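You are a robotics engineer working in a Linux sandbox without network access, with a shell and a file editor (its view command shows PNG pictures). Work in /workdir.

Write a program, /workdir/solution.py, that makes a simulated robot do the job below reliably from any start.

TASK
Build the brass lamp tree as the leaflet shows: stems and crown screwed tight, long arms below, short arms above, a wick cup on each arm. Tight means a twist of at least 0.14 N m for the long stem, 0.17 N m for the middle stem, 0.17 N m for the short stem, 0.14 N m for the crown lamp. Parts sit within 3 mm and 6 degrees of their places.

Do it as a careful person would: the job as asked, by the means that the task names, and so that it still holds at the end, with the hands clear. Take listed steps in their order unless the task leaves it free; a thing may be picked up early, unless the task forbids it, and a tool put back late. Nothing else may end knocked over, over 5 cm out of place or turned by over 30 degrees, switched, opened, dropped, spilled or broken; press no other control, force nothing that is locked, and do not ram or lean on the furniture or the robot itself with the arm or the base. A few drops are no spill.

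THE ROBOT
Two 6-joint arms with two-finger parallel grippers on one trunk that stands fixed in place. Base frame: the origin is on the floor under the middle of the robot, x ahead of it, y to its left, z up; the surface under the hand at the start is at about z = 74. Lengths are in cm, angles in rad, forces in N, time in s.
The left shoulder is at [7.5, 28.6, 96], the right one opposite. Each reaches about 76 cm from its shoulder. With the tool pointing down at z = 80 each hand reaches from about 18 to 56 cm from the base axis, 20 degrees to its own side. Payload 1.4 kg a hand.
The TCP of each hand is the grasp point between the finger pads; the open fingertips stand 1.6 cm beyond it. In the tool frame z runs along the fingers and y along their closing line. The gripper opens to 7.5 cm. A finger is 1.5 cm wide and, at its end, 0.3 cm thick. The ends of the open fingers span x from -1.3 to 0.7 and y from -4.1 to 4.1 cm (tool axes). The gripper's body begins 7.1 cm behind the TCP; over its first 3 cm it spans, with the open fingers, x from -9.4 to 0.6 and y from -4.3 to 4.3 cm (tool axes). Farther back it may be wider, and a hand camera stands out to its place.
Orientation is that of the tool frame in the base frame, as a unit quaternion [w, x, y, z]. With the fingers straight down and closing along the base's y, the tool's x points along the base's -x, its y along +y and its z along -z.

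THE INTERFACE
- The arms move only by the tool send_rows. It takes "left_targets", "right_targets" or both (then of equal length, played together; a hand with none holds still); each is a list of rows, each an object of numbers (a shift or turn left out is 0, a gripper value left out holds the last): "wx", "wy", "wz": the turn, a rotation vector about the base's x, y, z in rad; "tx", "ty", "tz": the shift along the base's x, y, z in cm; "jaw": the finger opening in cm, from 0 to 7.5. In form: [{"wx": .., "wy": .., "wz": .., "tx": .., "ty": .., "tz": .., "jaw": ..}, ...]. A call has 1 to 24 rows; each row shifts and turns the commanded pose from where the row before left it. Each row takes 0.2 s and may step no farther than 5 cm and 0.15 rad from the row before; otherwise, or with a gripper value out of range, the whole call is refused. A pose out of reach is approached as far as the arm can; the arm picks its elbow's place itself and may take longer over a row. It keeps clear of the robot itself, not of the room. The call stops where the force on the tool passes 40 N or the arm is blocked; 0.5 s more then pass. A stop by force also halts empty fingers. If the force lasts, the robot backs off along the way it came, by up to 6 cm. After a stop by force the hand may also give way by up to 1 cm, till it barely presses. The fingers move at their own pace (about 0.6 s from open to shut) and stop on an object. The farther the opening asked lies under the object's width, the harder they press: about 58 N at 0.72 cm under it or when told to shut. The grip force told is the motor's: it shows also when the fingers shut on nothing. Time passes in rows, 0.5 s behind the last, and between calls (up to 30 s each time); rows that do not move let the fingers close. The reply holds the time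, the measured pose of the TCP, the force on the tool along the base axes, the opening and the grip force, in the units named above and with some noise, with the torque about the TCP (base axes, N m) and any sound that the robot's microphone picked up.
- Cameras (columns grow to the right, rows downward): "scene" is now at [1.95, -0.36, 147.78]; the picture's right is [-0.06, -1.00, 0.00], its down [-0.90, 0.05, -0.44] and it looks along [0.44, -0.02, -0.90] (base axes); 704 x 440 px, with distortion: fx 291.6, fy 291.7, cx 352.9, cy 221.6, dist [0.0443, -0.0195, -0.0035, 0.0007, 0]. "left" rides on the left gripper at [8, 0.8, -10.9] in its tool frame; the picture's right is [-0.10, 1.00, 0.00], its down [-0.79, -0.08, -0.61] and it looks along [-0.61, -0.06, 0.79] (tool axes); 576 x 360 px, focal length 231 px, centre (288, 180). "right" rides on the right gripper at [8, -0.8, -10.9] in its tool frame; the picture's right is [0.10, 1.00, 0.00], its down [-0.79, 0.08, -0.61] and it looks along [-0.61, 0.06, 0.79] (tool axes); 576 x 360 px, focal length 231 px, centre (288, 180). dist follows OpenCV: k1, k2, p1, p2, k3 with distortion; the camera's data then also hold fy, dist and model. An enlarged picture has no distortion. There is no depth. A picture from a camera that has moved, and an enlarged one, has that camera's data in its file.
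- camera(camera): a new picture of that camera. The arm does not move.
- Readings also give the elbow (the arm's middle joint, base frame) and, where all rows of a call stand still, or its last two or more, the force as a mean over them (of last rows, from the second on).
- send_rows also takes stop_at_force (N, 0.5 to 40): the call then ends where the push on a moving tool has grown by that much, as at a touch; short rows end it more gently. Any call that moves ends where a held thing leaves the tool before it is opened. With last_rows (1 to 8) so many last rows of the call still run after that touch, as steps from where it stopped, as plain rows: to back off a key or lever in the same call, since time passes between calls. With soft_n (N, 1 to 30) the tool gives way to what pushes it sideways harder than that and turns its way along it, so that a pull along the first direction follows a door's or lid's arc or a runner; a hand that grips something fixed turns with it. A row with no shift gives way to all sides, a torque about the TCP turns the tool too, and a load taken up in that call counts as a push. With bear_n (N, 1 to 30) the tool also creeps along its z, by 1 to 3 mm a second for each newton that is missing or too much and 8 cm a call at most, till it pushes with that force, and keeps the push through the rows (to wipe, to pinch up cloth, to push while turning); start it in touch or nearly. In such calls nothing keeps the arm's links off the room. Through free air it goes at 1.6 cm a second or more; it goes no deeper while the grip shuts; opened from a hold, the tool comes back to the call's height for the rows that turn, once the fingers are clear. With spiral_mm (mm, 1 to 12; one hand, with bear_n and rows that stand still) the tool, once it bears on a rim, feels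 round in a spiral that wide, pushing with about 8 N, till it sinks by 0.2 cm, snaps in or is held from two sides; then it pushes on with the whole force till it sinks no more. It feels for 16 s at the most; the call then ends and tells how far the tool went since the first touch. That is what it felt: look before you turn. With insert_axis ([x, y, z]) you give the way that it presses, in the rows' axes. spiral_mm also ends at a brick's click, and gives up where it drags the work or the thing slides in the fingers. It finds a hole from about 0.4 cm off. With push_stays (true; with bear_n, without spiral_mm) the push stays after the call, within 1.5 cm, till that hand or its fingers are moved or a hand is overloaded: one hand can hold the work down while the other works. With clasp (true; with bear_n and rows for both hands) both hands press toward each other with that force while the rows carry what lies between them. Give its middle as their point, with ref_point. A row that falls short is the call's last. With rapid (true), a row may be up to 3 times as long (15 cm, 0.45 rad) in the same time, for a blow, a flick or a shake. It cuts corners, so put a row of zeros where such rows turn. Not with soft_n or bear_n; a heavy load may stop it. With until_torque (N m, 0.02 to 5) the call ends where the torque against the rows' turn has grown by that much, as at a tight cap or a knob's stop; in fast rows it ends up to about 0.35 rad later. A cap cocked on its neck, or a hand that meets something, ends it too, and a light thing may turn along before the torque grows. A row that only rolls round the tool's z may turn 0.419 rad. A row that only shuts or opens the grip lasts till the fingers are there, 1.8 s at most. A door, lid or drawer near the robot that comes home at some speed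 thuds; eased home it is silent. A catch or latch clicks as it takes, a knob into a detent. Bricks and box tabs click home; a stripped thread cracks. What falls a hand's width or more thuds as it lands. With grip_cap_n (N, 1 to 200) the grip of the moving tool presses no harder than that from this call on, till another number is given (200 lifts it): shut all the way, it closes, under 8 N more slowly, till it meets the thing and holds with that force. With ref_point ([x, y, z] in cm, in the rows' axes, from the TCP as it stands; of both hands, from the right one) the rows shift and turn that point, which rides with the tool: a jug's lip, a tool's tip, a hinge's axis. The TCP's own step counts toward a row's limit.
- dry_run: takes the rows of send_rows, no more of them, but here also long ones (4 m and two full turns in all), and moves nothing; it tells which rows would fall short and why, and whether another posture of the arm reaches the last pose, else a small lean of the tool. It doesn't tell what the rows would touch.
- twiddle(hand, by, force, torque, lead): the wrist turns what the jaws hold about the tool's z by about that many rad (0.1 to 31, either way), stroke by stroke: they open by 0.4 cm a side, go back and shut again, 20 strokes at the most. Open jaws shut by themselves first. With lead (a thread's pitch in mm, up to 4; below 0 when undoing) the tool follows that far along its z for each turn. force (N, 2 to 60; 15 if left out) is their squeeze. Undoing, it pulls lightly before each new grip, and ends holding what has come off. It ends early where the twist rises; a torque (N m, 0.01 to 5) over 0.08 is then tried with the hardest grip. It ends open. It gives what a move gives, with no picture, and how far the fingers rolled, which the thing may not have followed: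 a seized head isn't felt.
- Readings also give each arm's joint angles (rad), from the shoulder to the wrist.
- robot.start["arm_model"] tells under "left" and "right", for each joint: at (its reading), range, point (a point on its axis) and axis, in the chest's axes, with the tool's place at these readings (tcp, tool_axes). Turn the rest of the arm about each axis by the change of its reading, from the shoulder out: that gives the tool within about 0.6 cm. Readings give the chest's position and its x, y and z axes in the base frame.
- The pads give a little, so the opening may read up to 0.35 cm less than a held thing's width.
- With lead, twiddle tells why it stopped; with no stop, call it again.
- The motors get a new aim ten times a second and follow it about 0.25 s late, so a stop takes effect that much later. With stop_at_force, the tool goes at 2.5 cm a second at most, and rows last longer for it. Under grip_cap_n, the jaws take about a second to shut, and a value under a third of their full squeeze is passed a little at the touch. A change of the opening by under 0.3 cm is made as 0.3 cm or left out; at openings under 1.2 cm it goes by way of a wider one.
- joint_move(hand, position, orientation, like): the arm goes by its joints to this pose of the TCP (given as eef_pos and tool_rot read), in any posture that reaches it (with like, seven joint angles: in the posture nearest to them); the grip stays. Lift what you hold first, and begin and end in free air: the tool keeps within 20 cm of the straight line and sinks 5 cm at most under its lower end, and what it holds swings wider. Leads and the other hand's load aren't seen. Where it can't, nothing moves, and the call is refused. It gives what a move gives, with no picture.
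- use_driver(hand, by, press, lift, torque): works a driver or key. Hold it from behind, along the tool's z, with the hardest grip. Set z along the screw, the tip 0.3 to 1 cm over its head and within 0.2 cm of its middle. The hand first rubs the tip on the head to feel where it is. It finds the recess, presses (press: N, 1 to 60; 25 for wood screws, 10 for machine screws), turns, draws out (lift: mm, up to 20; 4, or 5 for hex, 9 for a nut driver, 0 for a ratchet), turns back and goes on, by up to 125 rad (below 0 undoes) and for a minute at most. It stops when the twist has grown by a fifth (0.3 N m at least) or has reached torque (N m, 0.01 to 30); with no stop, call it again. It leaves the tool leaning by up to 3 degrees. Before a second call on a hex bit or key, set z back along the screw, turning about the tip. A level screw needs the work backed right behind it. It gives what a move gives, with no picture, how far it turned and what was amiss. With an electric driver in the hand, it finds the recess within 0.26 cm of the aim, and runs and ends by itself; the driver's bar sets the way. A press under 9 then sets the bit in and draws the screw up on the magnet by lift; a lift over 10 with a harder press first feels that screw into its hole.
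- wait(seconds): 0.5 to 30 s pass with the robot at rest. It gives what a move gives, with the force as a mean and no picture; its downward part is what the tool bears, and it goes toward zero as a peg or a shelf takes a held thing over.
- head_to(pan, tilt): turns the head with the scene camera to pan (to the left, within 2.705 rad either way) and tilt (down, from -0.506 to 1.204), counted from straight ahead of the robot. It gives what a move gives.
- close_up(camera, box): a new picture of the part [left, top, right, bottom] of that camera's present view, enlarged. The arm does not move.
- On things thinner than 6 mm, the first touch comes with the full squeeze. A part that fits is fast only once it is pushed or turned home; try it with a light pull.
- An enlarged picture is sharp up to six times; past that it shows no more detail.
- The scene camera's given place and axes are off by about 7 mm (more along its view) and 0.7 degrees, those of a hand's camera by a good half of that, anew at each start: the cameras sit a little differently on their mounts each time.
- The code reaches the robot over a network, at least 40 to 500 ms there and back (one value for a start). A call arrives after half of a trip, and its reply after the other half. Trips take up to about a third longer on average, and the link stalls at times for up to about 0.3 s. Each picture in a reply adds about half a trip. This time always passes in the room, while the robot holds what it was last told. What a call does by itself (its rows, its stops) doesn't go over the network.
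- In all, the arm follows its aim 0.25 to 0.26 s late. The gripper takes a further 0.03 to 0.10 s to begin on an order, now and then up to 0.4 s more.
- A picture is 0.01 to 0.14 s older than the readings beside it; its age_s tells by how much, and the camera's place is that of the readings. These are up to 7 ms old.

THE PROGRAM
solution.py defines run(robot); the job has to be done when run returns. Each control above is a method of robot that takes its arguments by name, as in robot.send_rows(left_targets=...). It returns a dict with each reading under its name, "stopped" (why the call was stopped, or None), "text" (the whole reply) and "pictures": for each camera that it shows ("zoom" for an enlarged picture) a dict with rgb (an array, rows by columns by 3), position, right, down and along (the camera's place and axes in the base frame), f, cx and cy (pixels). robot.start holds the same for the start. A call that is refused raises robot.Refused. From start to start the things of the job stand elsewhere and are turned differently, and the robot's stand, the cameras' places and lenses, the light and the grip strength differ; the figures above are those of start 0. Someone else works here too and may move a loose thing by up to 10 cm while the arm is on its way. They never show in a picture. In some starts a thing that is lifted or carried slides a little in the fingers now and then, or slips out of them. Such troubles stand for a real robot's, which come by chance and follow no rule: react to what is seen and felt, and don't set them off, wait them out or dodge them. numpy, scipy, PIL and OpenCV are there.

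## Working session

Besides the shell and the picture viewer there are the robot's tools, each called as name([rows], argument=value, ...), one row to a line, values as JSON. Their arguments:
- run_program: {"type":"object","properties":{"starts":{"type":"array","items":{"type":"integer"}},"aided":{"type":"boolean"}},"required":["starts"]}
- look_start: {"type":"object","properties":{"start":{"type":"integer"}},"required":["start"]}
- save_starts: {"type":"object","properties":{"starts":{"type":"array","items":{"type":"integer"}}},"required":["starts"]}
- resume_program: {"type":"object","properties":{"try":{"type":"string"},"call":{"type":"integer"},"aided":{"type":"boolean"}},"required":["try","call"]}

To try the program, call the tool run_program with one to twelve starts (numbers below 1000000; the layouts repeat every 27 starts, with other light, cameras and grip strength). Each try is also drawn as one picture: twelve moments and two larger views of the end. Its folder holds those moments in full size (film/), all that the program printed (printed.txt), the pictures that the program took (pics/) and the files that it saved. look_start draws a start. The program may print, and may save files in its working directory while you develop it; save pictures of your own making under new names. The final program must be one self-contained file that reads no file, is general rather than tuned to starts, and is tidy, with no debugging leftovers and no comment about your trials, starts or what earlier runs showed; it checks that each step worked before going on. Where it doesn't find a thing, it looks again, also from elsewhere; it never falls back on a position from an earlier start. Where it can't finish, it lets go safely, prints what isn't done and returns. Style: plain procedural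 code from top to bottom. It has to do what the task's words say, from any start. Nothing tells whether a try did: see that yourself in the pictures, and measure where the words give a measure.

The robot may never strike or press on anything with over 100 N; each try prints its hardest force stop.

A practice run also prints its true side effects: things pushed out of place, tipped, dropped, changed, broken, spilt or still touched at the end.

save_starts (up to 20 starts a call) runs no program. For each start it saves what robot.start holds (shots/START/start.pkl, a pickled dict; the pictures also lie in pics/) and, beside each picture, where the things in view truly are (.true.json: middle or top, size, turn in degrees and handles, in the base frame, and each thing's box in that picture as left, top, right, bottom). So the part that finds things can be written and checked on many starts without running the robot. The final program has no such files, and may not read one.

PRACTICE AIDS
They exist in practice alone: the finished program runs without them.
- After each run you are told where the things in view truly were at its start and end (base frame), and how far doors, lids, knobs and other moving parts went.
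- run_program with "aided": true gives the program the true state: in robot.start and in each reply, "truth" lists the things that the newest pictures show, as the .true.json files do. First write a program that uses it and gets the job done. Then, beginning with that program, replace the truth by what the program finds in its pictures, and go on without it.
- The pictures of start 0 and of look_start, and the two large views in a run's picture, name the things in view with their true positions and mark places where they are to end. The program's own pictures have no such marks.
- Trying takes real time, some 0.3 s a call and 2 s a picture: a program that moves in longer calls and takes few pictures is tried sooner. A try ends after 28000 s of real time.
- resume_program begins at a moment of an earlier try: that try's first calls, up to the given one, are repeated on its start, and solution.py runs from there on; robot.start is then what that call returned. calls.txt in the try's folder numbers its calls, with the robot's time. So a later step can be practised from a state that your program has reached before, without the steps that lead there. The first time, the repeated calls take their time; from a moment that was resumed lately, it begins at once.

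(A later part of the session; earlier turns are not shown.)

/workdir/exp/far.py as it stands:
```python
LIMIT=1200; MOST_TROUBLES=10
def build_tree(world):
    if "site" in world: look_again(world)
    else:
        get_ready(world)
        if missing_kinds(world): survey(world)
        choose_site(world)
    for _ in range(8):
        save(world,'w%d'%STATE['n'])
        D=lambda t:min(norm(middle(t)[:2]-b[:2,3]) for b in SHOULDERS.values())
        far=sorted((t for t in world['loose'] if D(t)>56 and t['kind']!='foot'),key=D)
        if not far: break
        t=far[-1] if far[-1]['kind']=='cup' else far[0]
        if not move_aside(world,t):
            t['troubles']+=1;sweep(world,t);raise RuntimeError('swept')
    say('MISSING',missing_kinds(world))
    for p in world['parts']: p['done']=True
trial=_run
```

run_program(starts=[1040,1067,1039,1066,1049,1044,1071,1038], aided=true)

```text
start 1040: the program ran to its end; ended at 430 s after 286 calls; force stops 0; side effects: none; picture: runs/033_start1040/film.png
truly, at the start (base frame, cm): lamp foot middle [50.6, 3.4, 76.4], turned 80.0 degrees; four-slot hub middle [37.9, 21.8, 74.9], turned -106.0 degrees; long lamp arm middle [54.5, -10.5, 76.2], turned 152.0 degrees; wick cup middle [38.4, 14.1, 75.4], turned 37.0 degrees; long lamp arm middle [63.7, 1.6, 75.4], turned -128.0 degrees; wick cup middle [38.5, -11.9, 75.4], turned -110.0 degrees; long lamp arm middle [63.6, -6.4, 75.4], turned -29.0 degrees; wick cup middle [41.2, -33.8, 75.4], turned -157.0 degrees; long lamp arm middle [36.6, -22.3, 75.4], turned 85.0 degrees; wick cup middle [77.6, -30.4, 75.4], turned -145.0 degrees; three-slot hub middle [47.2, 30.5, 74.9], turned 4.0 degrees; short lamp arm middle [65.0, -20.8, 75.2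], turned -51.0 degrees; wick cup middle [51.5, 17.2, 75.4], turned -128.0 degrees; short lamp arm middle [48.5, -38.5, 75.2], turned -56.0 degrees; wick cup middle [48.3, -30.9, 75.4], turned 102.0 degrees; short lamp arm middle [57.0, -32.8, 76.0], turned -132.0 degrees
truly, at the end (base frame, cm): lamp foot middle [50.6, 3.4, 76.4], turned 80.0 degrees; four-slot hub middle [37.9, 21.8, 74.9], turned -106.0 degrees; long lamp arm middle [54.5, -10.5, 76.2], turned 152.0 degrees; wick cup middle [38.4, 14.1, 75.4], turned 37.0 degrees; long lamp arm middle [50.5, -50.4, 75.4], turned 73.0 degrees; wick cup middle [38.5, -11.9, 75.4], turned -110.0 degrees; long lamp arm middle [46.1, -11.4, 75.4], turned -81.0 degrees; wick cup middle [41.2, -33.8, 75.4], turned -157.0 degrees; long lamp arm middle [36.6, -22.3, 75.4], turned 85.0 degrees; wick cup middle [34.2, -5.6, 75.4], turned 31.0 degrees; three-slot hub middle [47.2, 30.5, 74.9], turned 4.0 degrees; short lamp arm middle [47.6, -25.4, 75.2], turned 64.0 degrees; wick cup middle [51.5, 17.2, 75.4], turned -128.0 degrees; short lamp arm middle [48.5, -38.5, 75.2], turned -56.0 degrees; wick cup middle [48.5, -31.4, 75.4], turned 103.0 degrees; short lamp arm middle [57.0, -32.8, 76.0], turned -132.0 degrees
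Trouble: swept
Trouble: swept
The lamp tree is built.

start 1067: the program ran to its end; ended at 347 s after 230 calls; force stops 0; side effects: none; picture: runs/033_start1067/film.png
truly, at the start (base frame, cm): lamp foot middle [50.6, 3.4, 76.4], turned 80.0 degrees; four-slot hub middle [37.9, 21.8, 74.9], turned -106.0 degrees; long lamp arm middle [54.5, -10.5, 76.2], turned 152.0 degrees; wick cup middle [38.4, 14.1, 75.4], turned 37.0 degrees; long lamp arm middle [63.7, 1.6, 75.4], turned -128.0 degrees; wick cup middle [38.5, -11.9, 75.4], turned -110.0 degrees; long lamp arm middle [63.6, -6.4, 75.4], turned -29.0 degrees; wick cup middle [41.2, -33.8, 75.4], turned -157.0 degrees; long lamp arm middle [36.6, -22.3, 75.4], turned 85.0 degrees; wick cup middle [77.6, -30.4, 75.4], turned -145.0 degrees; three-slot hub middle [47.2, 30.5, 74.9], turned 4.0 degrees; short lamp arm middle [65.0, -20.8, 75.2], turned -51.0 degrees; wick cup middle [51.5, 17.2, 75.4], turned -128.0 degrees; short lamp arm middle [48.5, -38.5, 75.2], turned -56.0 degrees; wick cup middle [48.3, -30.9, 75.4], turned 102.0 degrees; short lamp arm middle [57.0, -32.8, 76.0], turned -132.0 degrees
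truly, at the end (base frame, cm): lamp foot middle [50.6, 3.4, 76.4], turned 80.0 degrees; four-slot hub middle [37.9, 21.8, 74.9], turned -106.0 degrees; long lamp arm middle [54.3, -10.5, 76.2], turned 152.0 degrees; wick cup middle [38.4, 14.1, 75.4], turned 37.0 degrees; long lamp arm middle [46.7, -25.4, 75.4], turned -143.0 degrees; wick cup middle [38.5, -11.9, 75.4], turned -110.0 degrees; long lamp arm middle [44.8, 21.2, 75.4], turned 58.0 degrees; wick cup middle [41.2, -33.8, 75.4], turned -157.0 degrees; long lamp arm middle [36.6, -22.3, 75.4], turned 85.0 degrees; wick cup middle [30.9, -7.6, 75.4], turned -151.0 degrees; three-slot hub middle [47.2, 30.5, 74.9], turned 4.0 degrees; short lamp arm middle [42.2, -7.6, 75.2], turned -26.0 degrees; wick cup middle [51.5, 17.2, 75.4], turned -128.0 degrees; short lamp arm middle [48.5, -38.5, 75.2], turned -56.0 degrees; wick cup middle [48.3, -30.9, 75.4], turned 102.0 degrees; short lamp arm middle [57.0, -32.8, 76.0], turned -132.0 degrees
Trouble: swept
The lamp tree is built.

start 1039: the program ran to its end; ended at 793 s after 479 calls; force stops 0; side effects: none; picture: runs/033_start1039/film.png
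truly, at the start (base frame, cm): lamp foot middle [48.7, 3.7, 76.4], turned 157.0 degrees; four-slot hub middle [33.9, 4.7, 74.9], turned 24.0 degrees; long lamp arm middle [67.5, 7.2, 75.4], turned 108.0 degrees; wick cup middle [42.9, -8.1, 75.4], turned -4.0 degrees; long lamp arm middle [65.1, -22.3, 75.4], turned 48.0 degrees; wick cup middle [79.0, -34.3, 75.4], turned -178.0 degrees; long lamp arm middle [61.2, -46.3, 75.4], turned -91.0 degrees; wick cup middle [35.8, -4.1, 75.4], turned -91.0 degrees; long lamp arm middle [33.0, -12.1, 75.4], turned -99.0 degrees; wick cup middle [41.1, -38.6, 75.4], turned -115.0 degrees; three-slot hub middle [65.6, 17.9, 74.9], turned -93.0 degrees; short lamp arm middle [52.0, -45.8, 75.2], turned -108.0 degrees; wick cup middle [68.6, -11.6, 75.4], turned -149.0 degrees; wick cup middle [45.2, -28.9, 75.4], turned 111.0 degrees; short lamp arm middle [38.9, -26.8, 75.2], turned -93.0 degrees; wick cup middle [41.1, -17.4, 75.4], turned -52.0 degrees
truly, at the end (base frame, cm): lamp foot middle [48.7, 3.7, 76.4], turned 157.0 degrees; four-slot hub middle [33.9, 4.7, 74.9], turned 24.0 degrees; long lamp arm middle [67.5, 7.2, 75.4], turned 108.0 degrees; wick cup middle [42.9, -8.1, 75.4], turned -4.0 degrees; long lamp arm middle [65.2, -21.9, 74.5], turned 63.0 degrees; wick cup middle [80.8, -27.1, 75.4], turned -134.0 degrees; long lamp arm middle [61.2, -46.3, 75.4], turned -91.0 degrees; wick cup middle [35.8, -4.1, 75.4], turned -91.0 degrees; long lamp arm middle [33.0, -12.1, 75.4], turned -99.0 degrees; wick cup middle [41.1, -38.6, 75.4], turned -115.0 degrees; three-slot hub middle [65.6, 17.9, 74.9], turned -93.0 degrees; short lamp arm middle [52.0, -45.8, 75.2], turned -108.0 degrees; wick cup middle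 [68.6, -11.6, 75.4], turned -149.0 degrees; short lamp arm middle [55.2, -27.5, 75.4], turned -33.0 degrees; wick cup middle [45.2, -28.9, 75.4], turned 111.0 degrees; short lamp arm middle [38.9, -26.8, 75.2], turned -93.0 degrees
Trouble: the cup is not where it was
Trouble: swept
Trouble: swept
Trouble: swept
Trouble: swept
Trouble: swept
Trouble: swept
Trouble: swept
Trouble: swept
Trouble: swept
Not done: foot, long stem, four-slot hub, middle stem, three-slot hub, short stem, long arm, long arm, long arm, long arm, short arm, short arm, short arm, crown, cup, cup, cup, cup, cup, cup, cup

start 1066: the program ran to its end; ended at 439 s after 324 calls; force stops 0; side effects: none; picture: runs/033_start1066/film.png
truly, at the start (base frame, cm): lamp foot middle [48.7, 3.7, 76.4], turned 157.0 degrees; four-slot hub middle [33.9, 4.7, 74.9], turned 24.0 degrees; long lamp arm middle [67.5, 7.2, 75.4], turned 108.0 degrees; wick cup middle [42.9, -8.1, 75.4], turned -4.0 degrees; long lamp arm middle [65.1, -22.3, 75.4], turned 48.0 degrees; wick cup middle [79.0, -34.3, 75.4], turned -178.0 degrees; long lamp arm middle [61.2, -46.3, 75.4], turned -91.0 degrees; wick cup middle [35.8, -4.1, 75.4], turned -91.0 degrees; long lamp arm middle [33.0, -12.1, 75.4], turned -99.0 degrees; wick cup middle [41.1, -38.6, 75.4], turned -115.0 degrees; three-slot hub middle [65.6, 17.9, 74.9], turned -93.0 degrees; short lamp arm middle [52.0, -45.8, 75.2], turned -108.0 degrees; wick cup middle [68.6, -11.6, 75.4], turned -149.0 degrees; short lamp arm middle [55.2, -27.5, 75.4], turned -33.0 degrees; wick cup middle [45.2, -28.9, 75.4], turned 111.0 degrees; short lamp arm middle [38.9, -26.8, 75.2], turned -93.0 degrees
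truly, at the end (base frame, cm): lamp foot middle [48.7, 3.7, 76.4], turned 157.0 degrees; four-slot hub middle [33.9, 4.7, 74.9], turned 24.0 degrees; long lamp arm middle [38.7, 11.8, 75.4], turned 15.0 degrees; wick cup middle [42.9, -8.1, 75.4], turned -4.0 degrees; long lamp arm middle [48.3, -5.4, 75.4], turned -40.0 degrees; wick cup middle [54.0, -8.4, 75.4], turned 28.0 degrees; long lamp arm middle [48.2, -43.1, 75.4], turned -92.0 degrees; wick cup middle [35.8, -4.1, 75.4], turned -91.0 degrees; long lamp arm middle [33.0, -12.1, 75.4], turned -99.0 degrees; wick cup middle [41.1, -38.6, 75.4], turned -115.0 degrees; three-slot hub middle [49.0, -19.4, 74.9], turned -169.0 degrees; short lamp arm middle [52.0, -45.8, 75.2], turned -108.0 degrees; wick cup middle [47.0, -24.7, 75.4], turned -177.0 degrees; short lamp arm middle [55.1, -27.5, 75.4], turned -33.0 degrees; wick cup middle [45.2, -28.9, 75.4], turned 111.0 degrees; short lamp arm middle [38.9, -26.8, 75.2], turned -93.0 degrees
Trouble: swept
Trouble: the three-slot hub did not stay as it was set down
Trouble: the cup did not stay as it was set down
The lamp tree is built.

start 1049: the program ran to its end; ended at 825 s after 568 calls; force stops 1, the hardest at 40 N; side effects: none; picture: runs/033_start1049/film.png
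truly, at the start (base frame, cm): lamp foot middle [53.4, -9.6, 76.4], turned -96.0 degrees; four-slot hub middle [53.3, 5.8, 74.9], turned -79.0 degrees; long lamp arm middle [38.3, -0.9, 75.4], turned -136.0 degrees; wick cup middle [70.5, -24.6, 75.4], turned 172.0 degrees; long lamp arm middle [48.3, -44.2, 75.4], turned -26.0 degrees; wick cup middle [34.4, -17.4, 75.4], turned -44.0 degrees; long lamp arm middle [31.4, -38.1, 75.4], turned -137.0 degrees; wick cup middle [75.2, -41.3, 75.4], turned 57.0 degrees; long lamp arm middle [38.5, -48.2, 75.4], turned -52.0 degrees; wick cup middle [43.2, -21.0, 75.4], turned 145.0 degrees; three-slot hub middle [68.6, 9.0, 74.9], turned 164.0 degrees; short lamp arm middle [48.9, -36.2, 74.5], turned -8.0 degrees; wick cup middle [46.2, 7.8, 75.4], turned -172.0 degrees; short lamp arm middle [55.3, -54.4, 75.2], turned 58.0 degrees; wick cup middle [30.1, -6.0, 75.4], turned -37.0 degrees; short lamp arm middle [67.4, -34.3, 75.2], turned 131.0 degrees
truly, at the end (base frame, cm): lamp foot middle [53.4, -9.6, 76.4], turned -96.0 degrees; four-slot hub middle [53.3, 5.8, 74.9], turned -79.0 degrees; long lamp arm middle [38.3, -0.9, 75.4], turned -136.0 degrees; wick cup middle [34.7, -52.1, 75.4], turned 81.0 degrees; long lamp arm middle [48.3, -44.2, 75.4], turned -26.0 degrees; wick cup middle [34.4, -17.4, 75.4], turned -44.0 degrees; long lamp arm middle [31.4, -38.1, 75.4], turned -137.0 degrees; wick cup middle [40.2, -39.7, 75.4], turned 154.0 degrees; long lamp arm middle [38.5, -48.2, 75.4], turned -52.0 degrees; wick cup middle [43.2, -21.0, 75.4], turned 145.0 degrees; three-slot hub middle [39.7, 11.1, 74.9], turned 154.0 degrees; short lamp arm middle [48.9, -36.2, 74.5], turned -8.0 degrees; wick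 cup middle [46.2, 7.8, 75.4], turned -172.0 degrees; short lamp arm middle [55.3, -54.4, 75.2], turned 58.0 degrees; wick cup middle [30.1, -6.0, 75.4], turned -37.0 degrees; short lamp arm middle [59.8, -14.7, 74.5], turned 118.0 degrees
Trouble: swept
Trouble: the fingers missed the short arm
Trouble: the fingers missed the short arm
Trouble: the fingers missed the short arm
Trouble: swept
Trouble: swept
Trouble: swept
Trouble: the right arm was stopped: stopped in row 4 (right hand): the force on the tool passed its limit at 40 N (the readings are from after the stop); the commanded pose is now the measured one
Trouble: swept
The lamp tree is built.

start 1044: the program ran to its end; ended at 538 s after 349 calls; force stops 0; side effects: wj lamp short on the floor; wj lamp arm4 on the floor; picture: runs/033_start1044/film.png
truly, at the start (base frame, cm): lamp foot middle [59.7, 9.1, 76.4], turned 46.0 degrees; four-slot hub middle [61.6, 48.2, 74.9], turned -3.0 degrees; long lamp arm middle [60.4, -40.7, 75.4], turned -105.0 degrees; wick cup middle [47.2, -5.7, 75.4], turned -121.0 degrees; long lamp arm middle [60.2, -8.1, 75.9], turned -104.0 degrees; wick cup middle [40.0, -17.7, 75.4], turned -93.0 degrees; long lamp arm middle [57.0, -21.9, 75.4], turned -87.0 degrees; wick cup middle [46.6, -18.6, 75.4], turned -106.0 degrees; long lamp arm middle [47.2, -38.3, 75.4], turned 174.0 degrees; wick cup middle [51.1, -31.7, 75.4], turned 48.0 degrees; three-slot hub middle [38.4, 12.4, 74.9], turned -157.0 degrees; short lamp arm middle [72.9, -3.9, 75.2], turned 120.0 degrees; wick cup middle [37.8, 3.1, 75.4], turned -165.0 degrees; short lamp arm middle [43.0, -30.5, 75.2], turned 63.0 degrees; wick cup middle [44.0, 2.5, 75.4], turned 180.0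 degrees; wick cup middle [53.9, -45.6, 75.4], turned 95.0 degrees
truly, at the end (base frame, cm): lamp foot middle [59.7, 9.1, 76.4], turned 46.0 degrees; four-slot hub middle [50.9, -13.9, 74.9], turned -96.0 degrees; long lamp arm middle [60.4, -40.7, 75.4], turned -105.0 degrees; wick cup middle [47.2, -5.7, 75.4], turned -121.0 degrees; long lamp arm middle [41.8, -48.5, 75.4], turned -141.0 degrees; wick cup middle [40.0, -17.7, 75.4], turned -93.0 degrees; long lamp arm middle [57.0, -21.9, 75.4], turned -87.0 degrees; wick cup middle [46.6, -18.6, 75.4], turned -106.0 degrees; long lamp arm middle [47.2, -38.3, 75.4], turned 174.0 degrees; wick cup middle [51.1, -31.7, 75.4], turned 48.0 degrees; three-slot hub middle [38.4, 12.4, 74.9], turned -157.0 degrees; short lamp arm middle [-39.3, 42.0, 0.5], turned -43.0 degrees; wick cup middle [37.8, 3.1, 75.4], turned -165.0 degrees; short lamp arm middle [43.0, -30.5, 75.2], turned 63.0 degrees; wick cup middle [44.0, 2.5, 75.4], turned 180.0 degrees; short lamp arm middle [35.8, -40.2, 75.2], turned 58.0 degrees
Trouble: the short stem did not stay as it was set down
Trouble: swept
Trouble: swept
Trouble: the short arm did not stay as it was set down
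The lamp tree is built.

start 1071: the program ran to its end; ended at 762 s after 512 calls; force stops 1, the hardest at 40 N; side effects: none; picture: runs/033_start1071/film.png
truly, at the start (base frame, cm): lamp foot middle [59.7, 9.1, 76.4], turned 46.0 degrees; four-slot hub middle [61.6, 48.2, 74.9], turned -3.0 degrees; long lamp arm middle [60.4, -40.7, 75.4], turned -105.0 degrees; wick cup middle [47.2, -5.7, 75.4], turned -121.0 degrees; long lamp arm middle [60.2, -8.1, 75.9], turned -104.0 degrees; wick cup middle [40.0, -17.7, 75.4], turned -93.0 degrees; long lamp arm middle [57.0, -21.9, 75.4], turned -87.0 degrees; wick cup middle [46.6, -18.6, 75.4], turned -106.0 degrees; long lamp arm middle [47.2, -38.3, 75.4], turned 174.0 degrees; wick cup middle [51.1, -31.7, 75.4], turned 48.0 degrees; three-slot hub middle [38.4, 12.4, 74.9], turned -157.0 degrees; short lamp arm middle [72.9, -3.9, 75.2], turned 120.0 degrees; wick cup middle [37.8, 3.1, 75.4], turned -165.0 degrees; short lamp arm middle [43.0, -30.5, 75.2], turned 63.0 degrees; wick cup middle [44.0, 2.5, 75.4], turned 180.0 degrees; short lamp arm middle [71.8, -34.5, 75.2], turned -42.0 degrees
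truly, at the end (base frame, cm): lamp foot middle [59.7, 9.1, 76.4], turned 46.0 degrees; four-slot hub middle [51.2, -11.0, 74.9], turned -37.0 degrees; long lamp arm middle [60.4, -40.7, 75.4], turned -105.0 degrees; wick cup middle [47.2, -5.7, 75.4], turned -121.0 degrees; long lamp arm middle [50.1, -0.5, 74.5], turned -81.0 degrees; wick cup middle [40.0, -17.7, 75.4], turned -93.0 degrees; long lamp arm middle [56.8, -21.9, 75.4], turned -90.0 degrees; wick cup middle [46.6, -18.6, 75.4], turned -106.0 degrees; long lamp arm middle [47.2, -38.3, 75.4], turned 174.0 degrees; wick cup middle [51.1, -31.7, 75.4], turned 48.0 degrees; three-slot hub middle [38.4, 12.4, 74.9], turned -157.0 degrees; short lamp arm middle [72.6, -3.6, 75.2], turned 106.0 degrees; wick cup middle [37.8, 3.1, 75.4], turned -165.0 degrees; short lamp arm middle [43.0, -30.5, 75.2], turned 63.0 degrees; wick cup middle [44.0, 2.5, 75.4], turned 180.0 degrees; short lamp arm middle [51.6, -24.8, 75.2], turned -23.0 degrees
Trouble: swept
Trouble: swept
Trouble: swept
Trouble: swept
Trouble: swept
Trouble: swept
Trouble: swept
Trouble: swept
Trouble: the right arm was stopped: stopped in row 11 (right hand): the force on the tool passed its limit at 40 N (the readings are from after the stop); the commanded pose is now the measured one
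Trouble: swept
Not done: foot, long stem, four-slot hub, middle stem, three-slot hub, short stem, long arm, long arm, long arm, long arm, short arm, short arm, short arm, crown, cup, cup, cup, cup, cup, cup, cup

start 1038: the program ran to its end; ended at 365 s after 238 calls; force stops 0; side effects: none; picture: runs/033_start1038/film.png
truly, at the start (base frame, cm): lamp foot middle [58.7, 17.1, 76.4], turned -107.0 degrees; four-slot hub middle [50.4, 4.7, 74.9], turned -165.0 degrees; long lamp arm middle [73.5, -29.9, 75.4], turned -34.0 degrees; wick cup middle [43.1, 13.8, 75.4], turned -34.0 degrees; long lamp arm middle [67.2, -34.1, 75.4], turned -99.0 degrees; wick cup middle [38.2, -18.2, 75.4], turned -139.0 degrees; long lamp arm middle [72.2, 0.6, 75.4], turned -138.0 degrees; wick cup middle [44.9, -6.0, 75.4], turned 35.0 degrees; long lamp arm middle [56.6, -24.5, 74.7], turned -106.0 degrees; wick cup middle [36.8, -11.6, 75.4], turned 172.0 degrees; three-slot hub middle [41.3, 34.9, 74.9], turned -121.0 degrees; short lamp arm middle [55.9, -35.0, 75.2], turned 22.0 degrees; wick cup middle [48.3, -13.2, 75.4], turned 87.0 degrees; short lamp arm middle [53.1, -6.2, 75.2], turned 158.0 degrees; wick cup middle [47.3, -25.6, 75.4], turned 6.0 degrees; short lamp arm middle [41.0, -31.3, 75.2], turned -102.0 degrees
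truly, at the end (base frame, cm): lamp foot middle [58.7, 17.1, 76.4], turned -107.0 degrees; four-slot hub middle [50.4, 4.7, 74.9], turned -165.0 degrees; long lamp arm middle [53.4, -18.4, 75.4], turned 30.0 degrees; wick cup middle [43.1, 13.8, 75.4], turned -34.0 degrees; long lamp arm middle [39.6, -3.9, 75.4], turned 50.0 degrees; wick cup middle [38.2, -18.2, 75.4], turned -139.0 degrees; long lamp arm middle [39.1, 17.8, 75.4], turned 17.0 degrees; wick cup middle [44.9, -6.0, 75.4], turned 35.0 degrees; long lamp arm middle [56.6, -24.5, 74.7], turned -106.0 degrees; wick cup middle [36.8, -11.6, 75.4], turned 172.0 degrees; three-slot hub middle [41.3, 34.9, 74.9], turned -121.0 degrees; short lamp arm middle [55.9, -35.0, 75.2], turned 22.0 degrees; wick cup middle [48.3, -13.2, 75.4], turned 87.0 degrees; short lamp arm middle [53.1, -6.2, 75.2], turned 158.0 degrees; wick cup middle [47.3, -25.6, 75.4], turned 6.0 degrees; short lamp arm middle [41.0, -31.3, 75.2], turned -102.0 degrees
Trouble: the fingers missed the long arm
The lamp tree is built.
```

```bash
cd /workdir && wc -l src/*.py exp/far.py exp/dbg.py && cat src/70_plan.py
```

```text
   102 src/10_base.py
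   157 src/20_solids.py
   116 src/30_shapes.py
   111 src/35_arms.py
   244 src/40_fit.py
   256 src/50_find.py
   192 src/60_motion.py
   263 src/65_look.py
   355 src/70_plan.py
   109 src/75_setup.py
   241 src/80_skills.py
   201 src/85_recover.py
   116 src/90_main.py
    18 exp/far.py
   105 exp/dbg.py
  2586 total
# ---------------------------------------------------------------- planning grasps and paths
# A grasp is the tool's pose in a thing's frame. Costs count a further pick and set-down as 1.

STAND_OFF, STROKE_STEP, CARE = 3.8, 0.05, 5
BODY = {"T": np.eye(4), "shape": make_shape([block((-10, 13), (-48, 48), (60, 88), 20), block((13, 18.2), (-48, 48), (60, 89.2), 20),
                                             block((-10, 7), (-10, 10), (60, 160), 20)])}
HOLDS = {"long stem": {6.17: 0.05, 3.2: 0, 8.2: 0.7}, "middle stem": {5.17: 0.05, 2.85: 0, 7.2: 0.7},
         "short stem": {3.37: 0, 4.3: 0.7}, "four-slot hub": {1.2: 0}, "three-slot hub": {1.2: 0},
         "crown": {2.8: 0, 0.24: 0.8}, "cup": {2.59: 0, 0.12: 0.8}, "foot": {3.75: 0}}
ARM_HOLDS = {"long arm": ((0.7, 0.95), (1.3, 1.15), (1.9, 1.2), (2.6, 1.0), (3.5, 0.45)),
             "short arm": ((0.6, 1.0), (1.2, 1.28), (1.7, 1.1), (2.3, 0.6))}


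def grasps_round(holds, shallowest):
    """Poses of the tool that have these holds somewhere on the pads, mostly near the tips."""
    deeper = np.maximum(RANDOM.uniform(-0.3, 0.8, len(holds)), 0)
    return holds @ shift(RANDOM.uniform(-0.3, 0.3, len(holds)) + 0.4 * deeper, 0, deeper - shallowest)


def sound_grasps(shape, grasps, reach, costs, slack=0.3, thinnest=0.45):
    """Centres grasps on what lies within reach between the pads; nothing wider by slack may lie at their edges.

    The two pads should touch right opposite each other, and well within their faces.
    """
    x, y, z = np.moveaxis(apply(inverse(grasps), surface(shape)).astype(np.float32), -1, 0)
    inside = np.minimum(np.minimum(0.62 - x, 1.55 - z), 0.76 * (x + 1.9 - 0.85 * z))
    heights = np.array([np.where((inside > 0.22) & (abs(y) < reach), side * y, -9) for side in (1, -1)])
    one, two = heights.max(2)
    touched = heights > heights.max(2, keepdims=True) - 0.03
    patches = np.stack([(touched * c).sum(2) / touched.sum(2) for c in (x, z)], -1)
    skew = norm(patches[0] - patches[1]) / np.maximum(one + two, 0.4)
    costs = costs + 3 * np.maximum(skew - 0.05, 0) + 1.5 * np.maximum(0.42 - (touched * inside).max(2).min(0), 0)
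    beyond = np.maximum(y - one[:, None], -y - two[:, None])
    grazed = np.any((inside > -0.15) & (beyond > slack) & (beyond < 1.4), 1)
    sound = ~grazed & (one + two > thinnest) & (one + two < 5.9) & (z.min(1) > -6.3) & (skew < 0.6)
    return (grasps @ shift(0, (one - two) / 2, 0))[sound], (one + two)[sound], costs[sound]


def pin_grasps(kind, count):
    """Slanting grasps of an arm's pin with just a corner of the pads, so that they will do while it lies flat."""
    flips, leans = RANDOM.choice((-1, 1), (2, count)), RANDOM.uniform(0.6, 1.2, count)
    corner = shift(flips[0] * RANDOM.uniform(0.38, 0.5, count), 0, RANDOM.uniform(1.5, 2, count))
    return (shift(ARM_REACH[kind], 0, 0) @ turn(2, flips[1] * np.pi / 2) @ corner @ turn(1, np.pi - flips[0] * leans)
            @ shift(0.55 * flips[0], 0, -1.52))


def edge_grasps(kind, count):
    """Grasps that come at an arm's face and close on its edges."""
    spots, sides = np.split(RANDOM.choice(SHAPES[kind]["solids"][0]["edges"], count)[:, :6], 2, 1)
    along = RANDOM.normal(0, 0.15, count) + np.pi * np.arange(count) - np.arctan2(sides[:, 2], sides[:, 0])
    return grasps_round(pose(at=spots * [1, 0, 1]) @ turn(1, along) @ turn(0, RANDOM.choice((-1, 1), count) * np.pi / 2)
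                        @ turn(1, RANDOM.normal(0, 0.35, count)), 1.5)


def grasps_of(kind):
    """Many grasps of a kind, their widths and costs. An arm is held by its faces, or else by its pin, disc or edges."""
    shape, count = SHAPES[kind], 400
    if "grasps" not in shape:
        all_round, flips = turn(1, np.linspace(0, 2 * np.pi, count)), turn(2, np.pi * np.arange(count))
        families = [(grasps_round(shift(x, 0, z) @ flips @ all_round, 1.2), 0.3, 0.15 * max(x - 2.5, 0))
                    for x, z in ARM_HOLDS.get(kind, ())]
        for _ in range(3 * (kind in ARM_HOLDS)):
            disc = shift(ARM_REACH[kind], 0, 0.74) @ turn(2, RANDOM.uniform(0, 7, count)) @ turn(1, RANDOM.uniform(1.9, 4.4, count))
            families += [(pin_grasps(kind, count), 0.4, 0.65)] + [(grasps_round(disc, out), 0.85, 0.55, 0.13, 1.4) for out in (1.1, 1.2)]
            families += [(edge_grasps(kind, count), reach, 0.6, 0.13) for reach in (1.1, 1.2, 1.7, 9)]
        for z, cost in list(HOLDS.get(kind, {}).items()) * 3:
            radius, askew = norm(skin(shape)[abs(skin(shape)[:, 2] - z) < 0.3, :2]).max(), RANDOM.uniform(-0.7, 0.7, count)
            from_below = np.maximum(all_round[:, 2, 2], 0) * (z < 0.5)
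            families.append((grasps_round(shift(0, 0, z) @ all_round, 1.2), radius + 0.1, cost + from_below))
            if kind != "foot" and z > 0.5:
                families.append((grasps_round(shift(0, 0, z) @ turn(0, askew) @ all_round, 1.2), radius + 0.5,
                                 cost + 0.1 + abs(askew), 0.3 if "stem" in kind else 0.05, 1.6 * radius))
        shape["grasps"] = [np.concatenate(column) for column in zip(*(sound_grasps(shape, *f) for f in families))]
    return shape["grasps"]


def grasps_for(thing, count=2500):
    """Some grasps of a thing as it lies, their widths and costs. The fingers had best close along a level line."""
    chosen = RANDOM.integers(len(grasps_of(thing["kind"])[0]), size=count)
    grasps, widths, costs = (column[chosen] for column in grasps_of(thing["kind"]))
    if thing["kind"] in ARM_HOLDS:
        return grasps, widths, costs
    spins = turn(2, np.arange(0, 2 * np.pi, 0.01))
    spins = RANDOM.choice(spins[abs((placed(thing) @ spins)[:, 2, 1]) < RANDOM.uniform(0.2, 0.6, len(spins))], count)
    return spins @ grasps, widths, costs


def obstacles(world, but=None):
    return without(world["boards"] + world["loose"] + world["tree"] + world["fixtures"] + [BODY], but)


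def gaps(balls, frames, limit, floor=TABLE):
    """For each set of balls, its least gap to the table and the frames, up to a limit."""
    centres, radii = balls[..., :3].reshape(-1, 3), 1.1 * balls[..., 3].ravel()
    bottoms = centres[:, 2] - radii
    gap = np.minimum(bottoms - floor, limit)
    for frame in frames:
        T, box = placed(frame), frame["shape"]["box"]
        centre, half = apply(T, box.mean(0)), abs(T[:3, :3]) @ (box[1] - box[0]) / 2 + limit
        i = np.flatnonzero(bottoms < centre[2] + half[2])
        for axis in (1, 0):
            i = i[abs(centres[i, axis] - centre[axis]) < half[axis] + radii[i]]
        if len(i):
            gap[i] = np.minimum(gap[i], shape_distance(frame["shape"], apply(inverse(T), centres[i])) - radii[i])
    return gap.reshape(balls.shape[:-1]).min(-1)


def skin_balls(shape):
    return np.insert(skin(shape)[::len(skin(shape)) // 50 + 1], 3, 0.1, 1)


def body_balls(hand, q, jaw):
    return np.concatenate([carry_balls(forward(hand["base"], q), gripper_balls(jaw)), arm_balls(hand["base"], q)], -2)


def backed_off(T, by):
    """The pose of open fingers that have left a tool pose: upward, as far as they can without going sideways."""
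    slant = T[..., 2:3, 1]
    return moved(T, by * unit(UP - slant * T[..., :3, 1] - 0.3 * abs(slant) * T[..., :3, 2]))


def reach_costs(hand, T):
    """How awkward it is for the arm to come down to each tool pose; infinite if it can't."""
    q = joints_for(hand["base"], T)
    above_table = np.all(T[:, 2, :3] @ OUTMOST[:, :3].T + T[:, 2, 3:] > TABLE + 1.1 * OUTMOST[:, 3], 1)
    room = joint_room(hand, q) * above_table
    i = np.flatnonzero(room > 0.04)
    for above in (moved(T[i], STAND_OFF * UP), backed_off(T[i], STAND_OFF)):
        room[i] = np.minimum(room[i], joint_room(hand, joints_for(hand["base"], above)))
    cost = 2 * np.maximum(0.2 - room, 0) + np.interp(q[:, 2], (0.3, 0.62, 1, 1.3), (10, 2.2, 0.05, 0)) + 0.2 * (1 + T[:, 2, 2])
    return np.where(room > 0.04, cost + 0.6 * np.maximum(abs(T[:, 2, 1]) - 0.15, 0), np.inf)


def tightness(gap):
    return np.where(gap > 0, 0.1 / (abs(gap) + 0.11) - 0.09, np.inf)


def work_costs(hand, T, widths, frames, costs, enough=60):
    """Adds to costs what it takes to grip or let go at each tool pose, the likeliest first, until enough will do."""
    costs = costs + reach_costs(hand, T)
    order = np.argsort(costs + RANDOM.uniform(0, 0.15, len(T)))[:min(np.isfinite(costs).sum(), 3000)]
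    result = np.full(len(T), np.inf)
    for first in range(0, len(order), 150):
        i = order[first:first + 150]
        gap = np.full(len(i), 1.0)
        for back, up in STAND_OFF * np.array([(0, 0), (0.5, 0), (1, 0), (0, 1)]):
            q = joints_for(hand["base"], moved(backed_off(T[i], back), up * UP))
            gap = np.minimum(gap, gaps(body_balls(hand, q, opening_for(widths[i])), frames, 1.0, TABLE - 0.25))
            i, gap = i[gap > 0], gap[gap > 0]
            if not len(i):
                break
        result[i] = costs[i] + tightness(gap)
        if np.isfinite(result).sum() >= enough:
            break
    return result


def opening_for(width):
    return np.minimum(width + 1.3, WIDE_OPEN)


def roomy_opening(world, hand, T, width):
    """The opening for a width at a tool pose, made wider where the fingers have room."""
    jaws, q = opening_for(width + np.array([1.6, 0.8, 0])), joints_for(hand["base"], np.array([T, backed_off(T, 2)]))
    gap = np.array([[gaps(body_balls(hand, q, jaw), obstacles(world), 0.7, floor).min() for floor in (0, TABLE)] for jaw in jaws])
    return jaws[np.argmax(np.all(gap > gap[-1] - 0.05, 1))]


def is_screened(world, hand, T, thing):
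    """For each tool pose, whether a board stands between the hand's camera and a thing."""
    sights = np.linspace(apply(T, hand["camera"]["T"][None, :3, 3])[:, 0], middle(thing) + 0.3 * UP, 16, axis=1)
    return gaps(np.insert(sights, 3, 0, 2), world["boards"], 1, floor=0) < 0.1


def ways_to_take(world, hand, thing, care, also=()):
    """The grasps by which a hand can take a thing where it lies, their widths and costs.

    A miss could push a far thing out of reach, so it takes all care. A cup is rather swept nearer than gripped badly.
    """
    distance, found = norm((middle(thing) - hand["base"][:3, 3])[:2]), []
    if distance > (59 if thing["kind"] == "foot" else 79):
        return [], [], []
    worst = 5.5 + thing["troubles"] if thing["kind"] == "cup" else np.inf
    for count in (3000, 15000) + (40000,) * 5:
        grasps, widths, costs = grasps_for(thing, count)
        T = placed(thing) @ grasps
        costs = (1 + (CARE if distance > 58 else care)) * costs + RANDOM.uniform(0, thing["troubles"], count)
        costs += 0.3 * np.maximum(-T[:, 2, 0], 0) + 0.8 * is_screened(world, hand, backed_off(T, 2.4), thing)
        costs = work_costs(hand, T, widths, obstacles(world, thing) + list(also), costs, 300)
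        found.append([column[costs < worst] for column in (grasps, widths, costs)])
        if sum(len(f[0]) for f in found) > 15 or count > 3000 and (also or thing["kind"] in ARM_HOLDS):
            break
    return [np.concatenate(column) for column in zip(*found)]


def plan_carry(world, hand, thing, goals, goal_costs=0.0, care=0):
    """The cheapest way for a hand to take a thing to one of the goals; with care, a firm grasp counts for more."""
    frames, (grasps, widths, taking) = obstacles(world, thing), ways_to_take(world, hand, thing, care)
    if not len(grasps) or not len(goals):
        return {"cost": np.inf}
    g, k = np.divmod(RANDOM.permutation(len(grasps) * len(goals))[:20000], len(goals))
    costs = work_costs(hand, goals[k] @ grasps[g], widths[g], frames, taking[g] + np.broadcast_to(goal_costs, len(goals))[k])
    best = np.argmin(costs)
    return {"cost": costs[best], "hand": hand, "thing": thing, "grasp": grasps[g[best]], "width": widths[g[best]],
            "goal": goals[k[best]], "choice": k[best]}


def cheapest(plans):
    return min(plans, key=lambda plan: plan["cost"], default={"cost": np.inf})


def plan_path(world, hand, goal, caution):
    """A short path of the joints to a goal that keeps clear of everything, the wider the more caution, or None."""
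    frames, start = obstacles(world) + [world["hands"][OTHER[hand["side"]]]], hand["q"]
    load = carry_balls(hand["held"]["T"], skin_balls(hand["held"]["shape"])) if hand["held"] else np.zeros((0, 4))

    def gaps_at(q):
        return gaps(np.concatenate([body_balls(hand, q, hand["jaw"]), carry_balls(forward(hand["base"], q), load)], 1), frames, 3)

    def gaps_needed(q):
        from_ends = norm(forward(hand["base"], q)[:, None, :3, 3] - T[:, :3, 3])
        return np.minimum((end_gaps + 0.2 * caution * from_ends).min(1), 0.6 + 2 * caution)

    ends = np.array([start, goal])
    T, end_gaps = forward(hand["base"], ends), gaps_at(ends)
    end_gaps = np.minimum(end_gaps, (0.4 + 0.4 * caution) * end_gaps) - 0.1
    count = int(25 / caution)
    offsets = np.vstack([[4 * UP, 10 * UP], RANDOM.normal((0, 0, 4), (6, 6, 4), (count, 3))])
    beside = [joints_for(hand["base"], moved(T, offset)) for offset in offsets]
    raised = [ends - [0, up, -inward, 0, 0, 0] for up, inward in ((0.12, 0), (0.3, 0), (0.5, 0.2), (0.7, 0.1), (0.2, -0.4))]
    mixed = np.clip(RANDOM.uniform(0, 1, (3 * count, 1)) + RANDOM.normal(0, 0.25, (3 * count, 6)), 0, 1)
    mixed = start + mixed * (goal - start) + RANDOM.normal(0, 0.12, mixed.shape)
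    mixed -= RANDOM.uniform(0, 1, mixed.shape) ** 2 * [0, 0.8, 0.3, 0, 0, 0]
    nodes = np.vstack([*beside, *raised, mixed])
    over_table = forward(hand["base"], nodes)[:, 0, 3] > world["table"][:, 0].min() + 3
    nodes = nodes[(joint_room(hand, nodes) > 0.02) & (over_table | (hand["held"] is None) | (caution < 1))]
    nodes = np.vstack([ends, nodes[gaps_at(nodes) > gaps_needed(nodes) + 0.2]])
    lengths = cdist(nodes * [2, 2, 1.5, 1, 1, 0.7], nodes * [2, 2, 1.5, 1, 1, 0.7]) + 0.25
    checked = set()
    for _ in range(8 * count):
        before, route = dijkstra(lengths, indices=0, return_predecessors=True)[1], [1]
        if before[1] < 0:
            return None
        while route[0]:
            route.insert(0, before[route[0]])
        for a, b in [edge for edge in zip(route, route[1:]) if edge not in checked]:
            q = np.linspace(nodes[a], nodes[b], int(abs(nodes[b] - nodes[a]).max() / 0.04) + 3)
            if np.any(gaps_at(q) < gaps_needed(q)):
                lengths[a, b] = lengths[b, a] = 0
                lengths[:, [a, b]] *= 1.1
                break
            checked.add((a, b))
        else:
            return list(nodes[route[1:]])
    return None


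def rests_of(kind):
    return [turn(1, pitch) @ turn(0, roll) for roll, pitch in np.radians(RESTS[kind])]


def free_spots(world, frames, room):
    """Points of the table, at random, that lie well within its edge and so far from the frames."""
    spots = np.c_[RANDOM.uniform((20, -54), (60, 52), (3000, 2)), np.full(3000, TABLE + 1)]
    edge = np.array([cv2.pointPolygonTest(world["table"], spot[:2].tolist(), True) for spot in spots])
    gap = np.min([shape_distance(f["shape"], apply(inverse(placed(f)), spots)) for f in frames], 0)
    return spots[(gap > room) & (edge > 6.8)]


def spare_places(world, thing, attitude):
    """Poses on the table, well away from the tree's site, in which a thing could be set down in that attitude."""
    shape, frames = thing["shape"], obstacles(world, thing)
    spots = free_spots(world, frames, 3.5)
    x, y, _ = spots[norm(spots[:, :2] - world["site"]) > 16][:400].T
    check(len(x), "no room on the table for the " + thing["kind"])
    offset = np.r_[apply(attitude, shape["middle"])[:2], apply(attitude, skin(shape))[:, 2].min()]
    places = shift(x, y, TABLE) @ turn(2, RANDOM.uniform(0, 2 * np.pi, len(x))) @ moved(attitude, -offset)
    gap = gaps(carry_balls(places, skin_balls(shape)), frames, 2.2, floor=0)
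    return places[gap > gap.max() - 0.1]


def plan_move(world, thing, grasps, widths, costs, also=()):
    """The best set-down of a thing that the builder is to take next by one of these grasps, at these costs.

    A cup that lies upside down is tilted until it will tip onto its side.
    """
    builder, goals, later = world["builder"], [], []
    for rest in rests_of(thing["kind"]) + [turn(1, 1.75)] * int(thing["T"][2, 2] < -0.9):
        places = spare_places(world, thing, rest)
        k, g = RANDOM.integers(len(places), size=20000), RANDOM.integers(len(grasps), size=20000)
        taking = work_costs(builder, places[k] @ grasps[g], widths[g], obstacles(world, thing) + list(also), costs[g], 600)
        goals.append(places)
        later.append(RANDOM.uniform(6, 7, len(places)) - 2 * places[:, 2, 2])
        np.minimum.at(later[-1], k, taking)
    goals = np.vstack(goals)
    later = 1 + np.concatenate(later) + 0.02 * abs(norm((goals - builder["base"])[:, :2, 3]) - 38)
    later += 30 * oddness(dict(thing, T=goals))
    return cheapest(plan_carry(world, hand, thing, goals, later) for hand in world["hands"].values())


def nearest_hand(world, point):
    return min(world["hands"].values(), key=lambda hand: norm(hand["base"][:3, 3] - point))


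def shoved(thing, balls, ways):
    """How far each set of balls, going its way, would shove a thing over the table."""
    slides, probes = np.zeros_like(ways), 0.2 * turn(2, np.arange(20) * np.pi / 10)[:, :, 0]
    for gone in np.linspace(0, 1, 50):
        now = balls + np.insert(gone * ways - slides, 3, 0, 1)[:, None]
        touching = gaps(now, [thing], 0.1, floor=0) < 0
        if touching.any():
            slides[touching] += probes[np.argmax(gaps(now[touching, None] - probes[:, None], [thing], 0.3, floor=0), 1), :3]
    return slides


def plan_sweep(world, hand, thing):
    """A tool pose with the fingertips beside a thing, and the shift that sweeps it nearer or out from behind the rack."""
    count, frames, points, out = 150000, obstacles(world, thing), points_of(thing), middle(thing) - hand["base"][:3, 3]
    ways = 8 * turn(2, RANDOM.uniform(0, 2 * np.pi, count))[:, :3, 0]
    tips = RANDOM.normal(RANDOM.choice(points, count), (0.8, 0.8, 0)) - 0.2 * ways
    tips[:, 2] = points[:, 2].min() + RANDOM.uniform(0.1, 0.6, count) * np.ptp(points[:, 2])
    T = (pose(at=tips) @ turn(2, RANDOM.normal(np.arctan2(out[1], out[0]), 0.6, count))
         @ turn(1, RANDOM.uniform(1.8, 3.3, count)) @ turn(2, RANDOM.uniform(-2, 2, count)) @ shift(0, 0, -1.5))
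    costs = work_costs(hand, T, np.zeros(count), frames + [thing], 0.01 * reach_costs(hand, moved(T, ways)), 1000)
    T, ways, costs = (column[np.isfinite(costs)] for column in (T, ways, costs))
    check(len(T), "no finger reaches the " + thing["kind"])
    fingers = gripper_balls(opening_for(0))
    slides = shoved(thing, carry_balls(moved(T, 0.15 * UP), fingers[fingers[:, 2] > -3]), ways)
    for gone in (0.3, 0.6, 1):
        room = gaps(carry_balls(pose(at=gone * slides) @ thing["T"], skin_balls(thing["shape"])), frames, 3, floor=0)
        costs = work_costs(hand, moved(T, gone * ways), np.zeros(len(T)), frames, np.where(room > -0.25, costs - 0.2 * room, np.inf), 3000)
    ends = (out + slides) * [1, 1, 0]
    costs += np.maximum(norm(ends), 55) + 0.3 * norm(ways - slides)
    for rack in (board for board in world["boards"] if board["kind"] == "rack"):
        centre = (middle(rack) - hand["base"][:3, 3]) * [1, 1, 0]
        costs += 0.6 * np.maximum(18 - norm(np.cross(unit(ends), centre)), 0) * (norm(centre) < norm(out[:2]) < norm(centre) + 12)
    check(costs.min() < np.inf, "the " + thing["kind"] + " can't be swept free")
    say('  sweep', len(T), np.isfinite(costs).sum(), 'gain %.1f' % (norm(out[:2]) - norm((out + slides)[np.argmin(costs), :2])), slides[np.argmin(costs)].round(1))  # DEV
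    return T[np.argmin(costs)], ways[np.argmin(costs)]


def plan_stroke(hand, part):
    """The longest run of tool poses by which a hand, from above, can turn a part clockwise."""
    grip = apply(placed(part), (0, 0, next(iter(HOLDS[part["kind"]]))))
    x, y, _ = grip - hand["base"][:3, 3]
    angles, best = np.arctan2(y, x) + np.arange(2.3, -2.3, -STROKE_STEP), []
    for lean in (0, 0.1, 0.2, 0.3):
        T = shift(*grip) @ turn(2, angles) @ turn(1, np.pi - lean) @ shift(0, 0, -0.4)
        able = joint_room(hand, joints_for(hand["base"], moved(T, 0.5 * UP))) > 0.07
        run = max(np.split(np.arange(len(T)), np.flatnonzero(~able)), key=len)[1:]
        best = T[run] if len(run) > len(best) + 4 else best
    check(len(best) > 20, "the hand can't turn the " + part["kind"])
    return best
```

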